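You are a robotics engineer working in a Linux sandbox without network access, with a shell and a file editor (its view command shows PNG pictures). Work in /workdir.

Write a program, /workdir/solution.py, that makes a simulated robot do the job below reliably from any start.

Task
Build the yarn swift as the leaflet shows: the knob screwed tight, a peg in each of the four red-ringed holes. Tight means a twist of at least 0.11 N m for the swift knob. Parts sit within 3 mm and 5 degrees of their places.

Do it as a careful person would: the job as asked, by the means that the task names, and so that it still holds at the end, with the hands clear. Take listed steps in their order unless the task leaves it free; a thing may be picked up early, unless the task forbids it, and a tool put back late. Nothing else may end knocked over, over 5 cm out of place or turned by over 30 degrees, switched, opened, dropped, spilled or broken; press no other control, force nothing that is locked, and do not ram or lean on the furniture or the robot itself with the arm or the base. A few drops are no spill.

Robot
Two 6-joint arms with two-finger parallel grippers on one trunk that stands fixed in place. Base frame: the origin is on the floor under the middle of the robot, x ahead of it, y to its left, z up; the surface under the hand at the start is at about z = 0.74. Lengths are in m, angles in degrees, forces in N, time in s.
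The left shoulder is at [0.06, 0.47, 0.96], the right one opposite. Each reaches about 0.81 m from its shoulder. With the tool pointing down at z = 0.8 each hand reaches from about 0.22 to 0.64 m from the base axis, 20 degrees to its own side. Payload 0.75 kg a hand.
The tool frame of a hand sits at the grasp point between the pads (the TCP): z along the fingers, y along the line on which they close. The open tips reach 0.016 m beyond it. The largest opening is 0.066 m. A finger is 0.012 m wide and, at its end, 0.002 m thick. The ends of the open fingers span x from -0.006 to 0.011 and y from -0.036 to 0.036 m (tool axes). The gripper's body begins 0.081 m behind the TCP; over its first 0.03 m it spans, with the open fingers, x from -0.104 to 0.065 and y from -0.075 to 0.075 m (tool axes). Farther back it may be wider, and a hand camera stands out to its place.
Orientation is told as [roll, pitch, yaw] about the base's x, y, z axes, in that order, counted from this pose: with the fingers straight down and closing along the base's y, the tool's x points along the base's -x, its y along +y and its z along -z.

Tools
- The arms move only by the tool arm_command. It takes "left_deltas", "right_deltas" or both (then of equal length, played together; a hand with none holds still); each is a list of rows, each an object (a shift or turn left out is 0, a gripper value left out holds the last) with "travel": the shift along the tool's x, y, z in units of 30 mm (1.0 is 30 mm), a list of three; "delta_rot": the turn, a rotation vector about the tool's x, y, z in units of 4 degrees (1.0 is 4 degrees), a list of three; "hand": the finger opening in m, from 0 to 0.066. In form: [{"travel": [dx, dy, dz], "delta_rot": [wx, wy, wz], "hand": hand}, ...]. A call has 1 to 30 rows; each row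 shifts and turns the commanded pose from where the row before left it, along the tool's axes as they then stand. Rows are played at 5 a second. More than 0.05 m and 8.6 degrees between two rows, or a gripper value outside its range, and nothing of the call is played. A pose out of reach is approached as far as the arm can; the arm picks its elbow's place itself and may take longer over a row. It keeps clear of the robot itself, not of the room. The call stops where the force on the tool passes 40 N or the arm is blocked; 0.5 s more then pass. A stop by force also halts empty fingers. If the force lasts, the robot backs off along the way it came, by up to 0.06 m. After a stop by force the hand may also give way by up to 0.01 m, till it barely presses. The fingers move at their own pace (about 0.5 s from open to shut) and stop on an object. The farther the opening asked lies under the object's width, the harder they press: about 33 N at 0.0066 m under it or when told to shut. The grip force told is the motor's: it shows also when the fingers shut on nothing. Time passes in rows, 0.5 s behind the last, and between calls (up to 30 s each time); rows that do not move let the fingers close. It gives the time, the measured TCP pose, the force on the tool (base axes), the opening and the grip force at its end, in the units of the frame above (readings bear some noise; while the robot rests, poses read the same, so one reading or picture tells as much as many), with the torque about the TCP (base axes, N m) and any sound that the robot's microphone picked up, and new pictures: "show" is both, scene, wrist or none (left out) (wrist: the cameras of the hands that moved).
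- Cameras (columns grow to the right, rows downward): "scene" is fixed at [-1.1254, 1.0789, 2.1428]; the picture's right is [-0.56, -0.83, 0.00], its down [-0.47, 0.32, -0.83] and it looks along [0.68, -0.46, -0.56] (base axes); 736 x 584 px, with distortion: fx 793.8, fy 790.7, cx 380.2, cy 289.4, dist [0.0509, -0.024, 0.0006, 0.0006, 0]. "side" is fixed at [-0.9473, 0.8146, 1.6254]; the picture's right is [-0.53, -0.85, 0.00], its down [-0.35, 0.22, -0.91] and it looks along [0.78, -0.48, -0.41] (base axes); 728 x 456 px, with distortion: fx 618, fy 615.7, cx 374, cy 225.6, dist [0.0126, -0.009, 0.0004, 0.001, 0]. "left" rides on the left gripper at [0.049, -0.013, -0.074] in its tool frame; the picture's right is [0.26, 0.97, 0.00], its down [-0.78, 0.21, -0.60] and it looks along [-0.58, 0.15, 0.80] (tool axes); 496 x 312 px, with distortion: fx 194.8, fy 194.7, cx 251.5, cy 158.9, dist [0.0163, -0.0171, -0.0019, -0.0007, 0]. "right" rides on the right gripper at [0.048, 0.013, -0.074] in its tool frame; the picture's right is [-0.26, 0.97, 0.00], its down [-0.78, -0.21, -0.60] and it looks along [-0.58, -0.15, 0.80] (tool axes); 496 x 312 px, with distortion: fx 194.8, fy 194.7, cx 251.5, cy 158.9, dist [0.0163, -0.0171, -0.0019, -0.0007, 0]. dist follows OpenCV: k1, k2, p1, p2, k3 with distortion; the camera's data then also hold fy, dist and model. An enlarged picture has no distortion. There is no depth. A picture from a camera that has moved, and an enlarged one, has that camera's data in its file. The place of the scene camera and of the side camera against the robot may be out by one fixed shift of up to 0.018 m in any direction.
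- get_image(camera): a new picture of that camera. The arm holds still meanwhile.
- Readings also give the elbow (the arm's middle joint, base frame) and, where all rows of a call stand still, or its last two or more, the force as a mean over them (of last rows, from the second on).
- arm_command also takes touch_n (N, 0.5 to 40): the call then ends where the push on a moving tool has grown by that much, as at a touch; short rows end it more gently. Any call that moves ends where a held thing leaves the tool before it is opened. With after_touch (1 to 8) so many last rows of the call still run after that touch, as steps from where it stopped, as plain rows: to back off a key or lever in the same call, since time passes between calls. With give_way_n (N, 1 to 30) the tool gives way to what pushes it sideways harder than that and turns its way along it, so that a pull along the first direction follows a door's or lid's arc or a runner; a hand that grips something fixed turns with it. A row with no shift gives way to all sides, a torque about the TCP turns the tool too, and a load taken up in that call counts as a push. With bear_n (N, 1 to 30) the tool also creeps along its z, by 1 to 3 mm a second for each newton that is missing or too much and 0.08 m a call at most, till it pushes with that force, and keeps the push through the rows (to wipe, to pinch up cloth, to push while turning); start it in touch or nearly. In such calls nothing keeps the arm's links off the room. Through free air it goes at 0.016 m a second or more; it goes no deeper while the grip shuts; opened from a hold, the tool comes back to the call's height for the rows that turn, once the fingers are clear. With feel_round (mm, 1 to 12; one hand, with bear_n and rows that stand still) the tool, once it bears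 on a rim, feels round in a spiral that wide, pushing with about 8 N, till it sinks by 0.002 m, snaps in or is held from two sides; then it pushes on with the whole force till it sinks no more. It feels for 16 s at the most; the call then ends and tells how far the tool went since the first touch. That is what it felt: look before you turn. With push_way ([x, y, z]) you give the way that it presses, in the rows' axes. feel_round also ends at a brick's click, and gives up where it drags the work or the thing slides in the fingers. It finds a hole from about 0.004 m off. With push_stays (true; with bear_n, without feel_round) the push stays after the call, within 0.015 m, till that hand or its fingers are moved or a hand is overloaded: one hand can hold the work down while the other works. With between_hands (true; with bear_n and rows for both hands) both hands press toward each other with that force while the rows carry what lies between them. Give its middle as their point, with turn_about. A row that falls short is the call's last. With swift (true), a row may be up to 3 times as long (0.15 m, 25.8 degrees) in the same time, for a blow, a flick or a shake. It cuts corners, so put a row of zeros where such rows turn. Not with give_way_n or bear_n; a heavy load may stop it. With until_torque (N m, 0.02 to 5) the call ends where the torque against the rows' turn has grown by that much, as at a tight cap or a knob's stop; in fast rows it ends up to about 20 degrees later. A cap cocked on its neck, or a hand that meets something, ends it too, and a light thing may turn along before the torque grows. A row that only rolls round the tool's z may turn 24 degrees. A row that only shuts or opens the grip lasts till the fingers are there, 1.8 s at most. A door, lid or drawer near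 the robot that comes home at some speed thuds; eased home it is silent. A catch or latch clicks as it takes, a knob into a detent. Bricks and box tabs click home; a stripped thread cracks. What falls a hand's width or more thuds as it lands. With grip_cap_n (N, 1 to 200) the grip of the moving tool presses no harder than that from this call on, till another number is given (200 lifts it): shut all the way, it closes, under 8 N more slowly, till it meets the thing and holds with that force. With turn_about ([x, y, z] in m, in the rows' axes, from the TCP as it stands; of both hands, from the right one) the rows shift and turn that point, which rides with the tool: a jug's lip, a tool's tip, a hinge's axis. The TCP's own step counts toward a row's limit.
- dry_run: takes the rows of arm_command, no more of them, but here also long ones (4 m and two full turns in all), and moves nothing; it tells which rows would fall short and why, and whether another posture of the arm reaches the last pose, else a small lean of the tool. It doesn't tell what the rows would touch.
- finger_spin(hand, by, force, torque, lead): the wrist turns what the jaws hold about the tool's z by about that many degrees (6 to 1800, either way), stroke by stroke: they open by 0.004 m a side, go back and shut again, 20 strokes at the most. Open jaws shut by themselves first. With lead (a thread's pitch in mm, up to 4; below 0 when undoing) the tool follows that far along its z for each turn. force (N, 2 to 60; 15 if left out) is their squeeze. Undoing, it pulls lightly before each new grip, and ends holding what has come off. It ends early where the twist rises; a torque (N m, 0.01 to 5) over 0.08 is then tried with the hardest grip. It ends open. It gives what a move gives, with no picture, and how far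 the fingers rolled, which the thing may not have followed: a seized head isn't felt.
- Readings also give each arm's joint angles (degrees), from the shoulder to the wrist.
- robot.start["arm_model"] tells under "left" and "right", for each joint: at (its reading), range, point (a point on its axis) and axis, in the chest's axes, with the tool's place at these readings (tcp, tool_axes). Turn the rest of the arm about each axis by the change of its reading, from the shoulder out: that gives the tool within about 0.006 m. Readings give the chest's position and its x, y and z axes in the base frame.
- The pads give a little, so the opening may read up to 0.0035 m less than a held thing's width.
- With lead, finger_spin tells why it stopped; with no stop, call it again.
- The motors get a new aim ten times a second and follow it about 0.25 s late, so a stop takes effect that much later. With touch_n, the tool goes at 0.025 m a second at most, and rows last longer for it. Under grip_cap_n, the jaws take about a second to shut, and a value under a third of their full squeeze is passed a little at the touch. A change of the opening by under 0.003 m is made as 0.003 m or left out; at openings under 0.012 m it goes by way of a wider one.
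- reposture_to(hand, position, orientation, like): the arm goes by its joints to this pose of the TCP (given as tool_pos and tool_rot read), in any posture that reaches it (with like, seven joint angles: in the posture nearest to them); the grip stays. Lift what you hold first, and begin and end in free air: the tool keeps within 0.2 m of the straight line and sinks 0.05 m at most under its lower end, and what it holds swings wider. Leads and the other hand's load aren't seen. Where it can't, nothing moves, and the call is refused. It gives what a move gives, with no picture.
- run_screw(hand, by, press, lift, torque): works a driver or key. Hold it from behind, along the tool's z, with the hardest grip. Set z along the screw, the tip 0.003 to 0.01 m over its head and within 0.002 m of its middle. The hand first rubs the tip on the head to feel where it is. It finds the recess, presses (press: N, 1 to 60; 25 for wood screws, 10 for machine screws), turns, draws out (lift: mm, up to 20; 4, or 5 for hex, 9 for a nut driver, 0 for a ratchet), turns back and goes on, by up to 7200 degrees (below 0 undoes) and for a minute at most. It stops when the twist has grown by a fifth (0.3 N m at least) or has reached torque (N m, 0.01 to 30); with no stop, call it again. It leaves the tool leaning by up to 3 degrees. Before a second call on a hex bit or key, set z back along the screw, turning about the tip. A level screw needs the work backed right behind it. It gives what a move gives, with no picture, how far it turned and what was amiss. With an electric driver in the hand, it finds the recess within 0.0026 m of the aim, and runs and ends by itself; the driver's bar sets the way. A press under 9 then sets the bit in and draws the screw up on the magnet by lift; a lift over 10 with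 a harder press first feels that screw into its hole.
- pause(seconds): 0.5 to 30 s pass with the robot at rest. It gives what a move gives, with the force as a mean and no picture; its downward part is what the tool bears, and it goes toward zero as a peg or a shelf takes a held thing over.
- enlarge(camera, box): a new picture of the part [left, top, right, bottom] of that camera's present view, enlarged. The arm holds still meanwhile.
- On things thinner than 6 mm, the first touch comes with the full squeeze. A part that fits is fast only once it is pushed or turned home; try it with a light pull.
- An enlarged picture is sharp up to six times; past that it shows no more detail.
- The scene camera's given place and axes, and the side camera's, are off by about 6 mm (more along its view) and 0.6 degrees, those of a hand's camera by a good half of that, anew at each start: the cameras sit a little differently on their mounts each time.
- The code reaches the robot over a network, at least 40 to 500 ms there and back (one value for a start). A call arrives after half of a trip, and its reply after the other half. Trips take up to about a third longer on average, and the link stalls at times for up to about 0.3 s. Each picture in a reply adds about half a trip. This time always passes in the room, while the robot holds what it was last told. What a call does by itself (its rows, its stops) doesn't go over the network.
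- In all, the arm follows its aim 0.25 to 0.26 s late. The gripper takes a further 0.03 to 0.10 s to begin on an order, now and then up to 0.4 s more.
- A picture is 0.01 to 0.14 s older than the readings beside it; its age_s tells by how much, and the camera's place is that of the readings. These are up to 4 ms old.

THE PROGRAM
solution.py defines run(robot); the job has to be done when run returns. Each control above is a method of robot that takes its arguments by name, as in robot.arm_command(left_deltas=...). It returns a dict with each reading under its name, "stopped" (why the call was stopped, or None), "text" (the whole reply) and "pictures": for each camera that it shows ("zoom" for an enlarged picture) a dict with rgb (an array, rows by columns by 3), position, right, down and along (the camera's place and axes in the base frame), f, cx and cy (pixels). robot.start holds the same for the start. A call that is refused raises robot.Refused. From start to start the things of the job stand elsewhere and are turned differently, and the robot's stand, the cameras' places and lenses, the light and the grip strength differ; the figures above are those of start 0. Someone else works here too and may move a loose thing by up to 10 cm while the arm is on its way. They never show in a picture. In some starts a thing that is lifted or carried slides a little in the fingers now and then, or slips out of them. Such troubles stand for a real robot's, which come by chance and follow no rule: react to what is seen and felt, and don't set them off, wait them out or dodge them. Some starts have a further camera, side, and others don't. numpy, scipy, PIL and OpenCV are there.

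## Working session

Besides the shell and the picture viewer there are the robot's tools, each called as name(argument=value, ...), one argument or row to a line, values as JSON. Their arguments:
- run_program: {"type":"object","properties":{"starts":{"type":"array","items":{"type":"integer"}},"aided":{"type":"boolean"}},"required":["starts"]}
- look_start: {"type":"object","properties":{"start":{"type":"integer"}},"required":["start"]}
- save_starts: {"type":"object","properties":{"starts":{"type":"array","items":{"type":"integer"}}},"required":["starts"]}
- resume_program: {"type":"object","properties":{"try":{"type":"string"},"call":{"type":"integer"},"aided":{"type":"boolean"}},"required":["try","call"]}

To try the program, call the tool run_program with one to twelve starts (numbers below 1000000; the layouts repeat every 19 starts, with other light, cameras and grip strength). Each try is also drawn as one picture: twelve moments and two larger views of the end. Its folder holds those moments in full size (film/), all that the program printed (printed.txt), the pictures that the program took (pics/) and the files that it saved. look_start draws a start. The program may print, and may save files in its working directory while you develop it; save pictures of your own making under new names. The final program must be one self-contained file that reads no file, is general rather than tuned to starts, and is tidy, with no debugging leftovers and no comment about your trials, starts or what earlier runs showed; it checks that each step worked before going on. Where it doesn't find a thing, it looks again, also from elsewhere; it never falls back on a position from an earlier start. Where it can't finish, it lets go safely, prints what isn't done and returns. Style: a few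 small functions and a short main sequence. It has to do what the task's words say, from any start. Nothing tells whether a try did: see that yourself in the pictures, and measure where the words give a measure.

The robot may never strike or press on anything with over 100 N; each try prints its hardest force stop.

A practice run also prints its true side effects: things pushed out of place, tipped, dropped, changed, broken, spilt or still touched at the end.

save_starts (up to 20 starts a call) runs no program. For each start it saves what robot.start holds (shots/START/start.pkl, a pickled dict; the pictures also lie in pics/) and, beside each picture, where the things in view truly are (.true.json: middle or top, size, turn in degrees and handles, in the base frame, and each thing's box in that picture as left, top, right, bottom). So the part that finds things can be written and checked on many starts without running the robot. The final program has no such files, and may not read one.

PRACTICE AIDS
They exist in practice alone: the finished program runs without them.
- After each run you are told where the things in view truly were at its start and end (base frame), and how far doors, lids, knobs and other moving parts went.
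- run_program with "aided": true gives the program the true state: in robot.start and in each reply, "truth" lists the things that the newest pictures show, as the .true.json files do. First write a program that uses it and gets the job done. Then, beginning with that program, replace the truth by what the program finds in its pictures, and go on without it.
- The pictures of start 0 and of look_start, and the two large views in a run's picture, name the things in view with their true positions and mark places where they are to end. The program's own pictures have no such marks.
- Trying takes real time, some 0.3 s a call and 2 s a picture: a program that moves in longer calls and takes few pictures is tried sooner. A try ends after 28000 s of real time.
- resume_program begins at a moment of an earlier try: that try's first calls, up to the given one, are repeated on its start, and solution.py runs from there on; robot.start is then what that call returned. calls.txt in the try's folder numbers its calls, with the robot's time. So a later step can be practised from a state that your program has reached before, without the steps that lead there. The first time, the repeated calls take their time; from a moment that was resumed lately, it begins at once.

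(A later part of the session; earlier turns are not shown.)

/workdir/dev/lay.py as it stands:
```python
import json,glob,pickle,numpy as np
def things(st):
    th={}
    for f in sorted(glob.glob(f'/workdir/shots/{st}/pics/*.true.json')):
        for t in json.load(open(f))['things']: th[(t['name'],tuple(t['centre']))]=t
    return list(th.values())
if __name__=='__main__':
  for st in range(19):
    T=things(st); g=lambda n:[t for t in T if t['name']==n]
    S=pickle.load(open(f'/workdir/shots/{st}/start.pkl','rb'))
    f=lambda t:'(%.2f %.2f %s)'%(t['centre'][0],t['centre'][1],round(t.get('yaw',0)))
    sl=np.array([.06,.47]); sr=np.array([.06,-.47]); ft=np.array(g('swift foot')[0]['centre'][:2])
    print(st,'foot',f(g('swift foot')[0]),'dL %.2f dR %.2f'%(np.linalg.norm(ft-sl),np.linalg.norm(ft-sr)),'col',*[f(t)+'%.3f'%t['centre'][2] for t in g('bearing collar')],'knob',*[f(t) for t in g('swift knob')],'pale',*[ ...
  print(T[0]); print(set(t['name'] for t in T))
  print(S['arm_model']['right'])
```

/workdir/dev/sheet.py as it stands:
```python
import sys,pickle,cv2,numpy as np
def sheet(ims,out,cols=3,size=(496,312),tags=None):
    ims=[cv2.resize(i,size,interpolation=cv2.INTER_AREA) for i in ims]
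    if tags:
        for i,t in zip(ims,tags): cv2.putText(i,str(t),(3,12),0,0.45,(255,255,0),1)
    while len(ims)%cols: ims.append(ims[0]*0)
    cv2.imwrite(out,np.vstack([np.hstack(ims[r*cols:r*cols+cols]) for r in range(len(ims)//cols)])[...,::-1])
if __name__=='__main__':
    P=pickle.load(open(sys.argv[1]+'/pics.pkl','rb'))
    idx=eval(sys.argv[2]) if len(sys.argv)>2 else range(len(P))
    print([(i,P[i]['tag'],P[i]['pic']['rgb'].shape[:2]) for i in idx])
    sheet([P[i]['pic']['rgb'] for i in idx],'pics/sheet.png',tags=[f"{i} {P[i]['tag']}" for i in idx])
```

```bash
cd /workdir && cat dev/main.py
```

```text
# ----------------------------------------------------------------- finding

WORK = upright((0.418, -0.03, BENCH), 55 * DEG)     # where both hands reach and the swift turns clear of everything
LEGS, ARMS, TOP, TIP = 0.022, 0.042, 0.058, 0.07    # heights: top of the legs, bottom and top of the arms, spindle's tip
RACK = [upright((x, -0.035, 0.01)) for x in (-0.09, -0.03, 0.03, 0.09)]     # the pegs' places in their tray
LOOKOUTS = {'left': [(0.5, 0.33, -105), (0.5, 0.44, -105), (0.44, 0.2, -105), (0.44, 0.3, -20),
                     (0.42, 0.05, -105), (0.42, 0.05, -20)],
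            'right': [(0.44, -0.29, 100), (0.44, -0.19, 100), (0.44, -0.39, 100), (0.44, -0.25, 15),
                      (0.44, -0.03, 100), (0.44, -0.03, 15)]}


def sight_foot(arm, view, poses, shifts, step):
    score, T = view.search(FOOT, poses, shifts, step)
    T, share = view.fit(FOOT, T, (0.02, 0.02, 0.02, 0.1, 0.1, 0.1), (12, 8, 6, 4, 3, 2, 2), by_colour=True)
    log('foot', round(score, 2), round(share, 2), desc(T))
    if score > 0.3 and share > 0.5:
        arm.sightings.append((view.joints, np.linalg.inv(view.camera) @ T))
        return True


def survey(arm):
    """Finds the foot and calibrates the arm on it, looking from many sides."""
    arm.sightings = []
    for point in WORK[:3, 3] + [(0, 0.04, 0), (0.1, 0.1, 0), (-0.07, 0.13, 0), (0.12, -0.05, 0)]:
        if sight_foot(arm, arm.look_at(point, 0.34), turns(upright(point), range(0, 90, 5)), grid(0.18, 0.012), 0.012):
            break
    else:
        raise Trouble('the foot is not in sight')
    misfit = arm.calibrate()
    for distance, swing, lean in ((0.26, 0, 0), (0.2, 60, 0), (0.28, 90, 15), (0.19, 0, 0),
                                  (0.2, -60, 0), (0.28, -90, 15), (0.3, -30, 25), (0.19, 20, 28)):
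        view = arm.look_at(arm.foot[:3, 3], distance, swing * DEG, lean * DEG)
        sight_foot(arm, view, turns(arm.foot, range(-9, 10, 3)), grid(0.04, 0.008), 0.008)
        misfit = arm.calibrate()
    log('CAL', arm.side, desc(arm.foot), np.degrees(arm.offsets), mm(np.linalg.inv(arm.told_mount) @ arm.mount), round(misfit, 1), len(arm.sightings))
    if misfit > 60 or len(arm.sightings) < 7:
        raise Trouble('the sightings of the foot do not agree')


def locate_foot(arm, view, span=0.012, turn=3, swift=None):
    if swift is not None:
        view.hide_part(SWIFT, swift, 0.003)
    score, T = view.search(FOOT, turns(arm.foot, range(-turn, turn + 1, 3)), grid(span, 0.004), 0.005)
    T, share = view.fit(FOOT, T, (0.01, 0.01, 0.001, 0.004, 0.004, 0.05), by_colour=True)
    log('foot at', round(score, 2), round(share, 2), desc(T)); PICS[-1]['lying'] = (FOOT.name, T, arm.foot)
    if share < 0.25:
        raise Trouble('the foot is not where it was')
    arm.foot = upright((*T[:2, 3], BENCH), heading(T))
    return arm.foot


def locate(view, shape, near, span=0.012, turn=0, height=0.003):
    """Where a part stands that is known to within `span` metres, `turn` degrees and `height` metres."""
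    score, T = view.search(shape, turns(near, np.arange(-turn, turn + 0.1, 0.5)), grid(span, 0.002), 0.002, by_colour=False)
    T, share = max((view.fit(shape, T @ frame((x, 0, 0)), (0.005, 0.005, height, 0.002, 0.002, 0.02))
                    for x in (0, 0.004, -0.004, 0.008, -0.008)), key=lambda fit: fit[1])
    log('lying', shape.name, round(score, 2), round(share, 2), desc(T)); PICS[-1]['lying'] = (shape.name, T, near)
    if share < (0.3 if shape is SWIFT else 0.5):
        raise Trouble(f'the {shape.name} is not where it was')
    return upright(T[:3, 3], heading(T))


def scan(arm):
    """Pictures of the arm's side of the bench, from one lookout after another."""
    for x, y, yaw in LOOKOUTS[arm.side]:
        point = np.array([x, y, BENCH])
        yield point, arm.look_at(point, 0.37, arm.bearing(point) - yaw * DEG)


def find(arm, shape, swift=None):
    """Looks for a loose part, anywhere but on the swift, and makes sure of it from close by."""
    for point, view in scan(arm):
        if swift is not None:
            view.hide_part(SWIFT, swift, 0.008)
        middle = upright(point + (0, 0, 0.004))
        if shape in (PALE, DARK):
            score, T = view.search(shape, turns(middle, range(-90, 90, 2)), grid(0.18, 0.008), 0.006)
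            shifts = grid(0.012, 0.002, 0.08) @ T[:3, :3].T
            T = view.search(shape, turns(T, np.arange(-3, 3.1, 0.5)), shifts, 0.002, by_colour=False)[1]
        else:
            score, T = view.search(shape, [frame(shift) @ middle for shift in grid(0.16, 0.08)], grid(0.04, 0.003), 0.0035)
        log('find', shape.name, round(score, 2), desc(T)); PICS[-1]['lying'] = (shape.name, T, T)
        if score > (0.78 if shape is KNOB else 0.5):
            with suppress(Trouble):
                close = 0.2 if shape in (PALE, DARK) else 0.28
                return locate(arm.look_at(T[:3, 3], close), shape, T, 0.016, 2 * (shape in (PALE, DARK)))
    raise Trouble(f'the {shape.name} is not in sight')


def find_tray(arm):
    """The peg tray, with its rack on the side of negative y."""
    for point, view in scan(arm):
        score, T = view.search(TRAY, turns(upright(point), range(-90, 90, 4)), grid(0.2, 0.008), 0.008)
        T, share = view.fit(TRAY, T, (0.01, 0.01, 0.0002, 0.001, 0.001, 0.1), (8, 6, 4, 3), by_colour=True)
        log('tray', round(score, 2), round(share, 2), desc(T)); PICS[-1]['lying'] = (TRAY.name, T, T)
        if score > 0.55:
            T = upright(T[:3, 3], heading(T))
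            return min(turns(T, (0, 180)), key=lambda T: view.colour(grey, place(T, grid(0, 0.005, 0.1) + RACK[0][:3, 3] * (0, 1, 2))))
    raise Trouble('the peg tray is not in sight')


def locate_swift(arm, near):
    """The crossed arms, heading along the end of the pale one that is nearest to the heading of `near`."""
    view = arm.look_at(near[:3, 3], 0.33)
    T = view.search(SWIFT, turns(near, range(0, 90, 2)), grid(0.024, 0.004), 0.004, by_colour=False)[1]
    T = locate(view, SWIFT, T, 0.006, 2, 0.0002)
    T = max(turns(T, (0, 90)), key=lambda T: view.colour(blond, place(T, grid(0, 0.005, 0.1) + (0, 0, 0.016))))
    arm.foot[:2, 3] = T[:2, 3]
    T[:2, 3] = locate_foot(arm, view, 0.004, 45, T)[:2, 3]
    return facing(T, heading(near), np.pi)


def locate_ring(view, near, span):
    score, T = view.search(RING, [near], grid(span, 0.001), 0.0012)
    log('ring', round(score, 2), desc(T)); PICS[-1]['lying'] = (RING.name, T, near)
    if score < 0.1:
        raise Trouble('the red ring is not in sight')
    return T


def in_hand(arm):
    """Takes a picture and finds in it how the part lies in the hand; the part is then left out of the view."""
    view, shape = arm.look(), arm.load
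    pads, before = view.tool @ frame((0.004, 0, 0.01)), view.tool @ arm.held
    poses = [pads @ frame(turn=(0, angle * DEG, 0)) @ np.linalg.inv(pads) @ before
             for angle in np.arange(-shape.sway, shape.sway + 1, 1.5)]
    score, T = view.search(shape, poses, grid(0.005, 0.00125)[:, [0, 2, 1]] @ view.tool[:3, :3].T, 0.001, by_colour=False)
    slack = (0.004, 0.002, 0.003, 0.005, 0.0005 + 0.002 * shape.sway, 0.005)
    T, share = max((view.fit(shape, start, slack, (5, 3, 2, 2)) for start in (before, T)), key=lambda fit: fit[1])
    d = between(before, T); log('held', shape.name, round(score, 2), round(share, 2), d[:3] * 1000, np.degrees(d[3:]), mm(np.linalg.inv(view.tool) @ T)); PICS[-1]['held'] = (shape.name, T, before)
    if share < 0.3:
        raise Trouble(f'the {shape.name} does not sit right in the hand')
    view.hide_part(shape, T, 0.0005)
    arm.held = np.linalg.inv(view.tool) @ T
    return view


# ---------------------------------------------------------------- handling

HAND_BOXES = np.array([(-0.008, 0.012, 0.006, 0.0, 0.018), (-0.02, 0.02, 0.02, -0.035, 0.0),
                       (-0.03, 0.03, 0.03, -0.081, -0.035), (0.03, 0.067, 0.01, -0.1, -0.063),
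                       (-0.04, 0.04, 0.05, -0.2, -0.081), (-0.104, 0.067, 0.05, -0.2, -0.105)])


def rim(length, width, height):
    """Points along the upper edges of a box."""
    points = grid(width, 0.004, length - width)
    return points[(np.abs(points) > (length - 0.003, width - 0.003, 1)).any(axis=1)] + (0, 0, height)


def obstacles(foot, tray, pegs, swift=None):
    """Points on the things that the hand has to keep clear of."""
    peg = np.vstack([ring(0.009, z, count=12) for z in np.arange(0.106, 0, -0.01)])
    parts = [place(foot, leg) for leg in crossed([rim(0.14, 0.02, LEGS)])]
    parts += [place(tray, rim(0.128, 0.08, 0.024)), place(tray, rim(0.128, 0.084, 0.024))] + [place(tray @ T, peg) for T in pegs]
    return np.vstack(parts + [place(swift, bar) for bar in crossed([rim(0.22, 0.016, 0.016)]) if swift is not None])


def choose_grip(arm, point, yaw, leans, opening, obstacles):
    """The tool pose at `point` that keeps clear of the obstacles and heads nearest to `yaw`."""
    back, front, side, top, bottom = HAND_BOXES.T

    def merit(T):
        x, y, z = place(np.linalg.inv(T), obstacles).T[:, :, None]
        gaps = x - np.clip(x, back, front), np.maximum(np.abs(y) - side - opening / 2, 0), z - np.clip(z, top, bottom)
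        return (min(np.linalg.norm(gaps, axis=0).min(), 0.007) - 0.001 * abs(heading(T) - yaw) - 0.003 * (1 + T[2, 2])
                - (not arm.reaches(raised(T, 0.04))))

    best = max((pointing(point, arm.bearing(point) + swing * DEG, lean * DEG)
                for swing in range(-130, 131, 10) for lean in leans), key=merit)
    log('grip', desc(best), round(merit(best) * 1000, 1))
    return best


def close_on(arm, part, grip, width, care=0.001):
    """Sinks the open hand to `grip`, a pose in the part's frame, and shuts it."""
    if arm.lower(part, np.linalg.inv(grip), mouth=0.012, care=care) > 0.008:
        raise Trouble('something is in the way of the fingers')
    arm.play([], hand=0.0)
    if abs(arm.opening() + 0.0013 - width) > 0.003:
        raise Trouble('the fingers have missed')


def take(arm, shape, part, tool, height=0.94):
    """Grips the part with the tool pose `tool`, and lifts it."""
    if shape not in (PALE, DARK):
        part = upright(part[:3, 3], heading(tool))
    grip = np.linalg.inv(part) @ tool
    arm.travel(raised(tool, 0.085 if shape is PEG else 0.06), height=height, hand=shape.width + 0.016)
    part = locate(arm.look(), SEATED_PEG if shape is PEG else shape, part, height=0.001 if shape is PEG else 0.002)
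    close_on(arm, part, grip, shape.width)
    arm.load, arm.held, arm.origin = shape, np.linalg.inv(arm.pose()) @ part, part
    arm.rise(0.035)
    in_hand(arm)


def carry(arm, goal):
    """Brings the part in the hand to `goal`; the long arms keep to the middle of the bench, away from the leaflet."""
    via = [pointing((0.39, max(T[1, 3], 0.12), 0.88), 0, 15 * DEG) for T in (arm.pose(), goal) if arm.load in (PALE, DARK)]
    arm.travel(*via, goal @ np.linalg.inv(arm.held), height=0.89 if via else 0.94)


def release(arm):
    arm.load = None
    arm.play([], hand=min(arm.opening() + 0.015, OPEN))
    arm.rise(0.05)


def put_on_spindle(arm, goal, aim_at, mouth, home=0.003):
    """Lines the part in the hand up over `goal`, as `aim_at` finds it in a picture, and lowers it to within `home`."""
    hover = BENCH + TIP + 0.022 - goal[2, 3]
    carry(arm, raised(goal, hover + 0.008))
    for nudge in (0, -0.0015, 0.0015):
        arm.go(raised(goal, hover) @ np.linalg.inv(arm.held), step=0.012)
        view = in_hand(arm)
        with suppress(Trouble):
            goal = upright((*aim_at(view)[:2, 3], goal[2, 3]), heading(goal)); PICS[-1]['goal'] = goal
        first = arm.lower(goal @ frame((nudge, 0, 0)), arm.held, mouth, wiggles=6, home=home)
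        in_hand(arm)
        left = between(goal, arm.pose() @ arm.held)[2]
        log('SEAT', arm.load.name, 'nudge', nudge, 'left', round(first * 1000, 1), round(left * 1000, 1), 'off', between(goal, arm.pose() @ arm.held)[:2] * 1000, 'F', arm.push())
        if left < home + 0.0015:
            return goal
        arm.rise(hover - left - 0.01)
    raise Trouble(f'the {arm.load.name} does not go onto the spindle')


def press_on(arm, slat, home):
    """Presses one arm of the swift down and level with a fingertip on either side of the spindle.

    It is wiggled until it is less than `home` too high; returns how much that is in the end."""
    below = facing(slat @ upright((0, 0, 0.012), 90 * DEG), arm.bearing(slat[:3, 3]), np.pi)
    tips = pointing((0.004, 0, 0.0165), 0)
    arm.travel(raised(below @ tips, 0.04), height=0.85, hand=0.05)
    left = arm.lower(below, np.linalg.inv(tips), mouth=0.02, care=0.001, wiggles=6, home=home + 0.004) - 0.004
    log('PRESS', round(left * 1000, 1), arm.push())
    arm.rise(0.03)
    return left


def slide(arm, part, goal):
    """Slides the gripped thing over the bench, from the pose `part` to `goal`."""
    held = np.linalg.inv(arm.pose()) @ part
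    arm.go(raised(goal, 0.005) @ np.linalg.inv(held), step=0.008)
    for _ in range(2):
        off = between(goal, arm.pose() @ held) * (1, 1, 0, 0, 0, 1)
        arm.go(arm.commanded() @ held @ frame(-off[:3], -off[3:]) @ np.linalg.inv(held), step=0.004)


def screw_tight(arm, height):
    """Turns the gripped knob clockwise, stroke by stroke, until it holds a twist well above the one asked for."""
    for _ in range(16):
        stop = arm.roll(135 * DEG, until_torque=0.15); log('stroke', desc(arm.pose()), arm.twist(), arm.opening(), round(arm.aim[5] / DEG), stop)
        if stop:
            for _ in range(12):
                arm.roll(arm.aim[5] + 3 * DEG); log('creep', arm.twist())
                if arm.twist() > 0.2:
                    return
        arm.play([], hand=KNOB.width + 0.01)
        arm.roll(-135 * DEG)
        arm.go(raised(arm.commanded(), (height - arm.pose()[2, 3]) / 2), hand=0.0)
        if abs(arm.opening() + 0.002 - KNOB.width) > 0.003:
            raise Trouble('the knob is not on the spindle')
    raise Trouble('the knob does not get tight')


def turn_swift(arm, swift, by):
    """Turns the swift with the open fingers astride one of its arms."""
    def fork(angle):
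        point = place(upright(swift[:3, 3], angle), (0.11, 0, 0.021))[0]
        return pointing(point, arm.bearing(point), 7 * DEG) @ upright(yaw=wrap(arm.bearing(point) - angle - np.pi))

    start = heading(facing(swift, -95 * DEG - by / 2, 90 * DEG))
    arm.travel(raised(fork(start), 0.04), hand=0.05)
    if arm.lower(fork(start) @ pointing((0, 0, 0), 0), pointing((0, 0, 0), 0), mouth=0.012, care=0.002) > 0.006:
        raise Trouble('the fingers do not get astride the arm')
    arm.play([], hand=0.034)
    arm.go(*map(fork, np.linspace(start, start + by + 0.07 * np.sign(by), 10)), step=0.008)
    release(arm)


def put_in_ring(arm, near):
    """Puts the peg in the hand into the ringed hole near `near`. The arm of the swift gives a little under it."""
    carry(arm, raised(near, 0.045))
    for nudge in (0, -0.0015, 0.0015, 0):
        arm.go(raised(near, 0.03) @ np.linalg.inv(arm.held), step=0.012)
        view = in_hand(arm)
        T = view.fit(RING, locate_ring(view, near, 0.03), (0.005, 0.005, 0.0002, 0.002, 0.002, 0.002), (4, 3, 2, 2))[0]
        near = upright(T[:3, 3], heading(near)); PICS[-1]['goal'] = near
        left = arm.lower(near @ frame((nudge, 0, -0.018)), arm.held, 0.018, wiggles=4, home=0.006)
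        view = in_hand(arm)
        shoulder = view.tool @ arm.held @ frame((0, 0, 0.014))
        off = between(shoulder, locate_ring(view, shoulder, 0.014))[:2]
        log('SEAT peg', nudge, 'left', round(left * 1000, 1), 'off', off * 1000, 'F', arm.push(), desc(near))
        if np.linalg.norm(off) < 0.0045:
            return near
        arm.rise(0.025)
    raise Trouble('the peg does not go into its hole')


def let_go(arm):
    """Empties the hand after a trouble: what it still holds goes back to where it came from."""
    arm.aim = arm.inverse(arm.reading())
    if arm.load and arm.opening() > arm.load.width - 0.005:
        with suppress(Trouble):
            arm.rise(0.06)
            carry(arm, raised(arm.origin, 0.04))
            arm.lower(arm.origin, arm.held, mouth=0.016, wiggles=3 * (arm.load is PEG))
    release(arm)
    arm.park()


# ------------------------------------------------------------------- steps

class Job:
    """The steps of the leaflet. Each can be begun anew after a trouble."""

    def __init__(self, robot):
        self.left, self.right = Arm(robot, 'left'), Arm(robot, 'right')
        self.swift = self.first = None
        self.knob_on = False

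    def set_foot(self, arm):
        """Slides the foot by one of its legs to the work spot."""
        survey(arm)
        for _ in range(4):
            foot = facing(arm.foot, arm.bearing(arm.foot[:3, 3]), 90 * DEG)
            goal = facing(WORK, heading(foot), 90 * DEG)
            if (np.abs(foot - goal)[:2, 3] < (0.005, 0.008)).all() and abs(heading(foot) - heading(goal)) < 6 * DEG:
                return
            grips = [pointing((-0.045 - lean / 1000, 0, 0.026), 0, lean * DEG) for lean in range(0, 45, 3)]
            grip = next((g for g in grips if all(arm.reaches(raised(T @ g, 0.03)) for T in (foot, goal))), grips[-1])
            arm.travel(raised(foot @ grip, 0.04), height=0.87, hand=OPEN)
            close_on(arm, foot, grip, 0.041, care=0.003)
            slide(arm, foot, goal)
            release(arm)
            arm.foot = goal
            locate_foot(arm, arm.look_at(WORK[:3, 3], 0.24), 0.04, 12)
        raise Trouble('the foot does not stay at the work spot')

    def fit_collar(self, arm):
        survey(arm)
        tray = find_tray(arm)
        collar = find(arm, COLLAR)
        point = collar[:3, 3] + (0, 0, 0.0225)
        take(arm, COLLAR, collar, choose_grip(arm, point, arm.bearing(point), (0, 10, 20), 0.052, obstacles(arm.foot, tray, RACK)))
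        goal = upright(arm.foot[:3, 3] + (0, 0, LEGS), arm.bearing(WORK[:3, 3]))
        put_on_spindle(arm, goal, lambda view: locate_foot(arm, view), mouth=0.038)
        release(arm)

    def take_arm(self, arm, shape):
        slat = find(arm, shape)
        slat = facing(slat, arm.bearing(slat[:3, 3]), np.pi)
        take(arm, shape, slat, slat @ pointing((-0.025, 0, 0.0215), 0, 17 * DEG), height=0.88)

    def fit_pale_arm(self, arm):
        locate_foot(arm, arm.look_at(WORK[:3, 3], 0.26), 0.06, 15)
        self.take_arm(arm, PALE)
        put_on_spindle(arm, upright(arm.foot[:3, 3] + (0, 0, ARMS)), lambda view: locate_foot(arm, view), mouth=0.018)
        release(arm)

    def fit_dark_arm(self, arm):
        near = upright(arm.foot[:3, 3] + (0, 0, ARMS))
        pale = locate(arm.look_at(near[:3, 3], 0.25), PALE, near, 0.016, 10, 0.0002)
        arm.foot[:2, 3] = pale[:2, 3]
        self.take_arm(arm, DARK)
        dark = put_on_spindle(arm, pale @ upright(yaw=-90 * DEG), lambda view: locate(view, PALE, pale, 0.01, 2, 0.0002),
                              mouth=0.016, home=0.0125)
        release(arm)
        self.swift = dark @ upright(yaw=90 * DEG)

    def join_arms(self, arm):
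        """Presses the dark arm down until it is flush with the pale one."""
        self.swift = locate_swift(arm, self.swift)
        level = press_on(arm, self.swift, 0.004)
        if level > 0.004 or press_on(arm, self.swift @ upright(yaw=90 * DEG), level + 0.0015) > level + 0.002:
            raise Trouble('the arms do not sit in each other')

    def turn(self, arm, by):
        turn_swift(arm, self.swift, by)
        self.swift = locate_swift(arm, self.swift @ upright(yaw=by / 2))

    def take_knob(self, arm):
        """Turns the swift's arms out of the way if need be, and picks the knob up."""
        try:
            knob = find(arm, KNOB, self.swift)
        except Trouble:
            self.turn(arm, -45 * DEG)
            knob = find(arm, KNOB, self.swift)
        x, y = between(self.swift, knob)[:2]
        if min(abs(x), abs(y)) < 0.06 and np.hypot(x, y) < 0.28:
            self.turn(arm, wrap(np.arctan2(y, x) + 45 * DEG, 90 * DEG))
        point, others = knob[:3, 3] + (0, 0, 0.0225), obstacles(arm.foot, find_tray(arm), RACK, self.swift)
        take(arm, KNOB, knob, choose_grip(arm, point, arm.bearing(point), (0,), 0.048, others))

    def fit_knob(self, arm):
        self.swift = locate_swift(arm, self.swift)
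        seat = upright(self.swift[:3, 3] + (0, 0, 0.016), arm.bearing(WORK[:3, 3]))
        if self.knob_on and arm.look().colour(coal, place(seat, ring(0.008, 0.026))) > 0.5:
            grip = pointing((0, 0, 0.0235), 0)
            arm.travel(raised(seat @ grip, 0.05), hand=0.048)
            close_on(arm, seat, grip, KNOB.width)
        else:
            self.take_knob(arm)
            put_on_spindle(arm, seat, lambda view: locate_foot(arm, view, swift=self.swift), mouth=0.012, home=0.0095)
            self.knob_on, arm.load = True, None
        screw_tight(arm, seat[2, 3] + 0.0235)
        here = upright(arm.pose()[:3, 3])
        if np.linalg.norm((here - WORK)[:2, 3]) > 0.008:
            slide(arm, here, upright((*WORK[:2, 3], here[2, 3])))
        self.swift[:2, 3] = arm.pose()[:2, 3]
        release(arm)

    def fit_peg(self, arm, number):
        """Turns the next empty ring to one spot, over a leg of the foot, and puts a peg into it there."""
        self.swift = locate_swift(arm, self.swift)
        if self.first is None:
            self.first = heading(facing(arm.foot, heading(self.swift), 90 * DEG))
        for _ in range(4):
            by = wrap(self.first - number * 90 * DEG - heading(self.swift)); log('by', round(by / DEG, 1))
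            if abs(by) < (3 if number == 3 else 8) * DEG:
                break
            self.turn(arm, by)
        else:
            raise Trouble('the swift does not turn')
        tray = find_tray(arm)
        peg, others = tray @ RACK[number], obstacles(arm.foot, tray, RACK[number + 1:])
        take(arm, PEG, peg, choose_grip(arm, peg[:3, 3] + (0, 0, 0.06), heading(tray) + 90 * DEG, (15,), 0.032, others))
        hole = put_in_ring(arm, facing(self.swift, -135 * DEG, 90 * DEG) @ upright((0.15, 0, 0.016), np.pi))
        release(arm)
        locate(arm.look(), SEATED_PEG, raised(hole, -0.014), 0.006, height=0.001)

    def attempt(self, arm, step, *arguments):
        """Does one step with one arm, the other parked; after a trouble it lets go and begins the step anew."""
        for _ in range(4):
            try:
                (self.right if arm is self.left else self.left).park()
                if arm.aim is None:
                    arm.park()
                step(arm, *arguments)
                return True
            except Trouble as trouble:
                print(f'Trouble: {trouble}.'); log('TROUBLE', trouble, arm.reply['t'])
                with suppress(Trouble):
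                    let_go(arm)
        return False


def run(robot):
    job = Job(robot)
    steps = [('foot', job.left, job.set_foot), ('collar', job.right, job.fit_collar),
             ('pale arm', job.left, job.fit_pale_arm), ('dark arm', job.left, job.fit_dark_arm),
             ('joint', job.right, job.join_arms), ('knob', job.right, job.fit_knob)]
    steps += [(f'peg {k + 1}', job.right, job.fit_peg, k) for k in range(4)]
    for k, (name, *step) in enumerate(steps):
        log('==', name, job.left.reply['t'], job.right.reply['t'], round(time.time() - T0)); TAG[0] = name
        if not job.attempt(*step):
            print('Not done:', ', '.join(name for name, *_ in steps[k:]))
            break
    for arm in (job.left, job.right):
        with suppress(Trouble):
            arm.park()
```

```bash
cd /workdir && cat dev/tools.py dev/tail.py dev/build.sh dev/x5.py dev/mock3.py
```

```text
# ---- dev only
import pickle, time
np.set_printoptions(precision=2, suppress=True, linewidth=220)
LOG = open('log.txt', 'w'); PICS = []; REC = []
def log(*a): print(*a, file=LOG, flush=True)
def dump(): pickle.dump(PICS, open('pics.pkl', 'wb')); pickle.dump(REC, open('rec.pkl', 'wb'))
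def mm(T): return np.round(T[:3, 3] * 1000, 1)
def desc(T): return f'{mm(T)} yaw {heading(T) / DEG:.1f} tilt {np.degrees(T[:2, 2] * np.sign(T[2, 2])).round(1)}'
TAG = ['']
_look = Arm.look
def look(self):
    v = _look(self); PICS.append(dict(tag=TAG[0], side=self.side, rgb=v.rgb.astype(np.uint8), lens=v.lens, joints=v.joints, tool=v.tool, camera=v.camera, opening=self.opening(), mount=self.mount, bench=self.bench, offsets=self.offsets)); return v
Arm.look = look
_play = Arm.play
def play(self, path, *a, **k):
    _play(self, path, *a, **k); r = self.reply; s = self.side; cmd = self.forward(self.aim + self.offsets)[0]; T = self.pose(); dq = np.degrees(self.aim - self.inverse(self.reading()))
    REC.append(dict(side=s, aim=self.aim, q=self.inverse(self.reading()), t=r['t'], force=r[s + '_force'], tag=TAG[0], jr=np.array(r[s + '_joint angles'])[JOINTS], T=T, cmd=cmd))
    log('  ', s[0], len(path), r['t'], 'at', desc(T), 'lag', np.round((T - cmd)[:3, 3] * 1000, 1), dq.round(1), 'F', r[s + '_force'], 'open', r[s + '_opening'], r['stopped'] or '', 'SHORT' if 'out of reach' in r['text'] else '')
Arm.play = play
def truth(robot, name): return [t for t in robot.start.get('truth', []) if t['name'] == name]
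_run = run; T0 = time.time()
def run(robot):
    try: _run(robot); log('END', round(time.time() - T0))
    finally: dump()
#!/bin/bash
# build.sh secs file... -> solution.py
cd /workdir; W=$1; shift; (echo "WATCH=$W"; cat dev/watchdog.py; for f in "$@"; do cat dev/$f.py; done) > solution.py
def tr(robot, tag):
    r = robot.get_image(camera='right')
    log('TRUTH', tag, [(t['name'][:4], t['centre'], t.get('yaw'), t.get('tilt'), t['foot_top_z']) for t in r.get('truth', []) if t['name'] in ('pale swift arm', 'dark swift arm', 'swift foot', 'bearing collar')])
def zoom(arm, point, name, half=45):
    v = arm.look(); u = v.pixels(np.array([point]))[0]
    box = [int(u[0] - half * 1.59), int(u[1] - half), int(u[0] + half * 1.59), int(u[1] + half)]
    box = [max(box[0], 0), max(box[1], 0), min(box[2], 495), min(box[3], 311)]
    p = arm.robot.enlarge(camera=arm.side, box=box)['pictures']['zoom']
    cv2.imwrite(name + '.png', p['rgb'][..., ::-1])
def run(robot):
    try: work(robot)
    except Trouble as t: print('TROUBLE', t); log('TROUBLE', t)
    finally: dump()
def work(robot):
    L, R = resumed(robot); TAG[0] = 'joint'
    R.foot = upright((0.4211, -0.0223, BENCH), 56.7 * DEG)
    R.reposture(R.inverse(pointing((0.3, -0.55, 1.02), 0)))
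    swift = locate_swift(R, upright((0.4203, -0.0227, BENCH + ARMS)))
    tr(robot, 'start')
    dark = facing(swift @ upright(yaw=90 * DEG), 90 * DEG, np.pi)
    grip = pointing((-0.026, 0, 0.0225), 0, 10 * DEG)
    R.travel(raised(dark @ grip, 0.05), height=0.85, hand=0.046)
    R.lower(dark, np.linalg.inv(grip), mouth=0.012, care=0.001)
    R.play([], hand=0.0); tr(robot, 'shut')
    for w in (0.003, 0.005):
        base = R.commanded()
        R.play([R.inverse(frame(s) @ base) - R.offsets for s in w * WIGGLE]); tr(robot, 'wiggled')
    R.play([], hand=0.044); tr(robot, 'open')
    R.rise(0.04); tr(robot, 'after')
"""Runs solution.py against the kinematic stand-in; vision is stubbed by a tiny world model."""
import sys; sys.path.insert(0,'/workdir/dev')
from mock import *
os.makedirs('/tmp/mock',exist_ok=True); os.chdir('/tmp/mock')
def up(*names):
    f=sys._getframe(1)
    while f:
        if f.f_code.co_name in names: return f
        f=f.f_back
class Rb(Robot):
    strokes=0
    def reply(s,**k): return dict(Robot.reply(s,**k),stopped=None,text='',left_force=[0,0,0],right_force=[0,0,0],t=s.n,right_wrist_torque=[0,0,0.3])
    def arm_command(s,**k):
        r=Robot.arm_command(s,**k)
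        for h in s.K:
            if s.r[h+'_opening']==0:
                f=up('close_on'); r[h+'_opening']=s.r[h+'_opening']=(f.f_locals['width'] if f else 0.032)-0.0015
        if 'until_torque' in k:
            s.strokes+=1
            if s.strokes>2: r['stopped']='torque'
        return r
    def get_image(s,camera):
        p=dict(s.start['pictures'][camera]); P0,Ra=pose(s.start,camera); P1,Rb_=s.P[camera]; D=Rb_@Ra.T
        p['position']=P1+D@(np.array(p['position'])-P0)
        for k in('right','down','along'): p[k]=D@np.array(p[k])
        return s.reply(pictures={camera:p})
for st in sys.argv[1:]:
    g={}; exec(compile(open('/workdir/solution.py').read(),'solution.py','exec'),g); rb=Rb(int(st)); t=time.time()
    names={'foot':'swift foot','collar':'bearing collar','pale arm':'pale swift arm','dark arm':'dark swift arm','knob':'swift knob','peg tray':'peg tray'}
    W={}
    for k,n in names.items():
        th=[x for x in rb.start['truth'] if x['name']==n]
        if th: th=th[0]; W[k]=g['upright']((*th['centre'][:2],th['foot_top_z'][0]),np.radians(th['yaw']+(90 if k=='peg tray' else 0)))
    W.setdefault('collar',g['upright']((0.5,-0.15,0.74))); W.setdefault('knob',g['upright']((0.4,-0.2,0.74)))
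    real_search,real_fit,done=g['View'].search,g['View'].fit,set()
    def search(s,shape,poses,*a,**k):
        key=(shape.name,sys._getframe(1).f_code.co_name,sys._getframe(1).f_lineno)
        if key not in done:
            done.add(key); t0=time.time(); real_search(s,shape,poses,*a,**k)
            if time.time()-t0>1: print('slow',key,round(time.time()-t0,1))
        who=key[1]
        if who=='sight_foot': return 1.0,W['foot']
        if who=='locate_foot':
            W['foot']=g['facing'](g['WORK'],g['heading'](poses[len(poses)//2]),np.pi/2); return 1.0,W['foot']
        if who in('find','find_tray'): return 1.0,W[shape.name]
        if who=='locate_swift': return 1.0,W.setdefault('swift',poses[0])
        return 1.0,poses[len(poses)//2]
    def fit(s,shape,T,*a,**k):
        key=('fit',shape.name,sys._getframe(1).f_lineno)
        if key not in done: done.add(key); real_fit(s,shape,T,*a,**k)
        return T,1.0
    real_colour=g['View'].colour
    def colour(s,tint,points):
        real_colour(s,tint,points)
        if tint.__name__=='grey': return points[:,1].mean()
        d=points[-1]-points[0]; return abs(d@W['swift'][:3,0])
    real_turn=g['turn_swift']
    def turn_swift(arm,swift,by,*a,**k):
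        real_turn(arm,swift,by,*a,**k); W['swift']=W['swift']@g['upright'](yaw=by)
    g['View'].search,g['View'].fit,g['View'].colour,g['turn_swift']=search,fit,colour,turn_swift
    g['run'](rb); print(st,'ok',rb.n,'calls',round(time.time()-t,1),'s')
```

```bash
cd /workdir && cat dev/t8.py; cat dev/off.py; grep -n -A14 "^stroke.*orque" runs/017_start14/log.txt | cut -c1-220 | head -60
```

```text
exec(open('/workdir/dev/off.py').read())
import re
runs=[f'017_start{k}' for k in (1,3,5,9,14,16,18)]
for r in runs:
    P=pics(r); seen=set(); L=open(f'/workdir/runs/{r}/log.txt').read()
    for i,p in enumerate(P):
        if 'goal' in p and 'held' in p and not p['tag'].startswith('peg') and p['tag'] not in seen:
            seen.add(p['tag'])
            c=[q['lying'][1] for q in P[:i] if 'lying' in q and q['lying'][0]=='foot' and q['side']==p['side'] and 'goal' not in q]
            foot=c[-1] if c else p['lying'][2]
            foot=upright((*foot[:2,3],BENCH),heading(foot))
            v=view_of(p); v.hide_part(SH[p['held'][0]],p['held'][1],0.0005); out=[]
            if p['tag']=='dark arm':
                pale=[q['lying'][1] for q in P[:i] if 'lying' in q and q['lying'][0]=='pale arm' and q['tag']=='dark arm'][0]
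                foot[:2,3]=pale[:2,3]; v.hide_part(PALE,pale,0.003)
            if p['tag']=='knob':
                txt=L[L.index('== knob'):]; txt=txt[:txt.index('held knob')]
                m=re.findall(r'lying swift .*\[(.*?)\] yaw (\S+)',txt)[-1]; sw=upright((*foot[:2,3],BENCH+0.042),float(m[1])*DEG)
                for d in ((0,0,0),(0.004,-0.004,0)):
                    S=v.search(SWIFT,turns(frame(d)@sw,(-2,-1,0,1,2)),grid(0.01,0.002),0.002,False)[1]
                    T,s=v.fit(SWIFT,S,(0.005,0.005,1e-4,1e-3,1e-3,0.02)); out.append(f'S {((T-sw)[:2,3]*1000).round(1)} {s:.2f}')
                v.hide_part(SWIFT,sw,0.003)
            for sl in (0.0004,0.001,0.01):
                T,s=v.fit(FOOT,foot,(sl,sl,1e-4,1e-3,1e-3,0.01),by_colour=True); out.append(f'{((T-foot)[:2,3]*1000).round(1)} {s:.2f}')
            for d in ((0.004,-0.004,0),(-0.003,-0.005,0)):
                S=v.search(FOOT,turns(frame(d)@foot,(-3,0,3)),grid(0.012,0.004),0.005)[1]
                T,s=v.fit(FOOT,S,(0.01,0.01,1e-4,1e-3,1e-3,0.05),by_colour=True); out.append(f'w {((T-foot)[:2,3]*1000).round(1)} {s:.2f}')
            print(r[9:],p['tag'],' | '.join(out))
"""offline helpers"""
import sys,pickle,json,glob,os; sys.path.insert(0,'/workdir/dev')
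exec(open('/workdir/dev/core.py').read())
from sheet import sheet
from lay import things
np.set_printoptions(precision=2,suppress=True,linewidth=220)
def mm(T): return np.round(T[:3,3]*1000,1)
def desc(T): return f'{mm(T)} yaw {heading(T) / DEG:.1f} tilt {np.degrees(T[:2, 2] * np.sign(T[2, 2])).round(1)}'
def view_of(d):
    K=d['lens']; v=View(dict(rgb=d['rgb'],f=K[0,0],fy=K[1,1],cx=K[0,2],cy=K[1,2],dist=np.zeros(5)),d['joints'],d['tool'],d['camera'],d.get('bench')); v.d=d; [v.hide(place(v.tool,f)) for f in fingers(d['opening'])]; return v
def pics(run): return pickle.load(open(f'/workdir/runs/{run}/pics.pkl','rb'))
def draw(v,shape,T,scale=2,col=(0,255,0),im=None,step=0.002,found=False):
    if im is None: im=cv2.resize(v.rgb.astype(np.uint8),None,fx=scale,fy=scale,interpolation=cv2.INTER_CUBIC)
    U=v.pixels(place(T,shape.outline((np.linalg.inv(T)@v.camera)[:3,3],step)[0]))
    for us,c in ((U,col),)+(((v.edges(shape,T,2)[1],(255,0,255)),) if found else ()):
        for u in us:
            if np.abs(u).max()<1500: cv2.circle(im,tuple(np.round(((u+0.5)*scale-0.5)*16).astype(int).tolist()),10,c,-1,cv2.LINE_AA,4)
    return im
def masked(v):
    im=v.rgb.copy(); cs,_=cv2.findContours(v.free,cv2.RETR_LIST,cv2.CHAIN_APPROX_NONE); cv2.drawContours(im,cs,-1,(255,0,0),1); return im
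def tpose(t): return upright((*t['centre'][:2],t['foot_top_z'][0]),t.get('yaw',0)*DEG)
def crop(im,u,w,h,scale=2):
    x,y=((np.array(u)+0.5)*scale).astype(int); im=cv2.copyMakeBorder(im,h,h,w,w,0); return im[y+h//2:y+h//2+h,x+w//2:x+w//2+w].copy()
SH={s.name:s for s in (FOOT,COLLAR,PALE,DARK,KNOB,PEG,RING,SWIFT,TRAY)}
def overlay(d,scale=4,size=(480,400),at=None):
    v=view_of(d); im=cv2.resize((255*(v.rgb/255.)**0.75).astype(np.uint8),None,fx=scale,fy=scale,interpolation=cv2.INTER_CUBIC); c=at
    for k in ('held','lying'):
        if k in d:
            n,T,_=d[k]; im=draw(v,SH[n],T,scale,im=im,step=0.003); c=v.pixels(place(T,[0,0,0.01]))[0] if c is None else c
    if 'goal' in d:
        for u in v.pixels(place(d['goal'],ring(0.0045,0,count=16))): cv2.circle(im,tuple(((u+.5)*scale-.5).round().astype(int).tolist()),1,(255,0,0),-1)
    return crop(im,(250,120) if c is None else c,*size,scale)
429:stroke [422.6 -24.7 822. ] yaw 164.7 tilt [ 0.4 -0.2] -0.09 0.0309 -116 stopped in row 3 (right hand): the torque grew by the amount asked; the commanded pose is now the measured one
430-creep 0.12
431-creep 0.17
432-creep 0.17
433-creep 0.21
434-   r 0 775.9 at [423.1 -25.5 822.2] yaw 154.0 tilt [ 0.4 -0. ] lag [ 0.5 -0.8  0.3] [ 0.  -0.   0.1  0.2 -0.2  1.3] F [-3.7, -4.8, -1.1] open 0.0458  
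435-   r 1 777.2 at [425.8 -22.3 833.5] yaw 154.9 tilt [-0.3 -0.8] lag [ -1.7  -2.2 -12.3] [-0.  -1.4  0.3  0.  -0.4  0.9] F [0.5, 1.9, -4.8] open 0.0458  
436-   r 9 780.2 at [426.7 -21.4 880.9] yaw 155.1 tilt [-0.3 -0.8] lag [ -0.8  -1.4 -14.9] [ 0.  -1.5  0.1  0.  -0.   1.1] F [3.0, 3.5, -3.2] open 0.0458  
437-== peg 1 520.4 780.2 1127
438-   r 23 785.9 at [ 375.4  -57.3 1006.4] yaw 51.8 tilt [-1.7 -1.8] lag [ 3.4 -3.2 -9. ] [ 0.5 -0.2 -1.4  0.1  1.   1.4] F [6.9, 10.0, 3.7] open 0.0657  
439-lying swift 0.75 0.63 [420.9 -23.3 781.9] yaw 60.1 tilt [0.1 0.1]
440-foot at 0.39 0.58 [421.4 -23.6 739.7] yaw 25.6 tilt [ 0.1 -0. ]
441-by -34.4
442-   r 12 790.8 at [ 370.4 -118.2  849.6] yaw 60.9 tilt [-5.2 -6. ] lag [3.9 0.7 6.8] [ 0.3  0.7  0.3 -0.1  0.   1.4] F [0.1, 0.7, 2.8] open 0.0498  
443-   r 1 792.1 at [ 366.3 -122.4  844.8] yaw 60.5 tilt [-4.5 -5.3] lag [5.4 0.1 2.7] [ 0.6 -0.1  0.7 -0.2 -0.2  1.7] F [2.3, 1.6, 0.0] open 0.0498  
```

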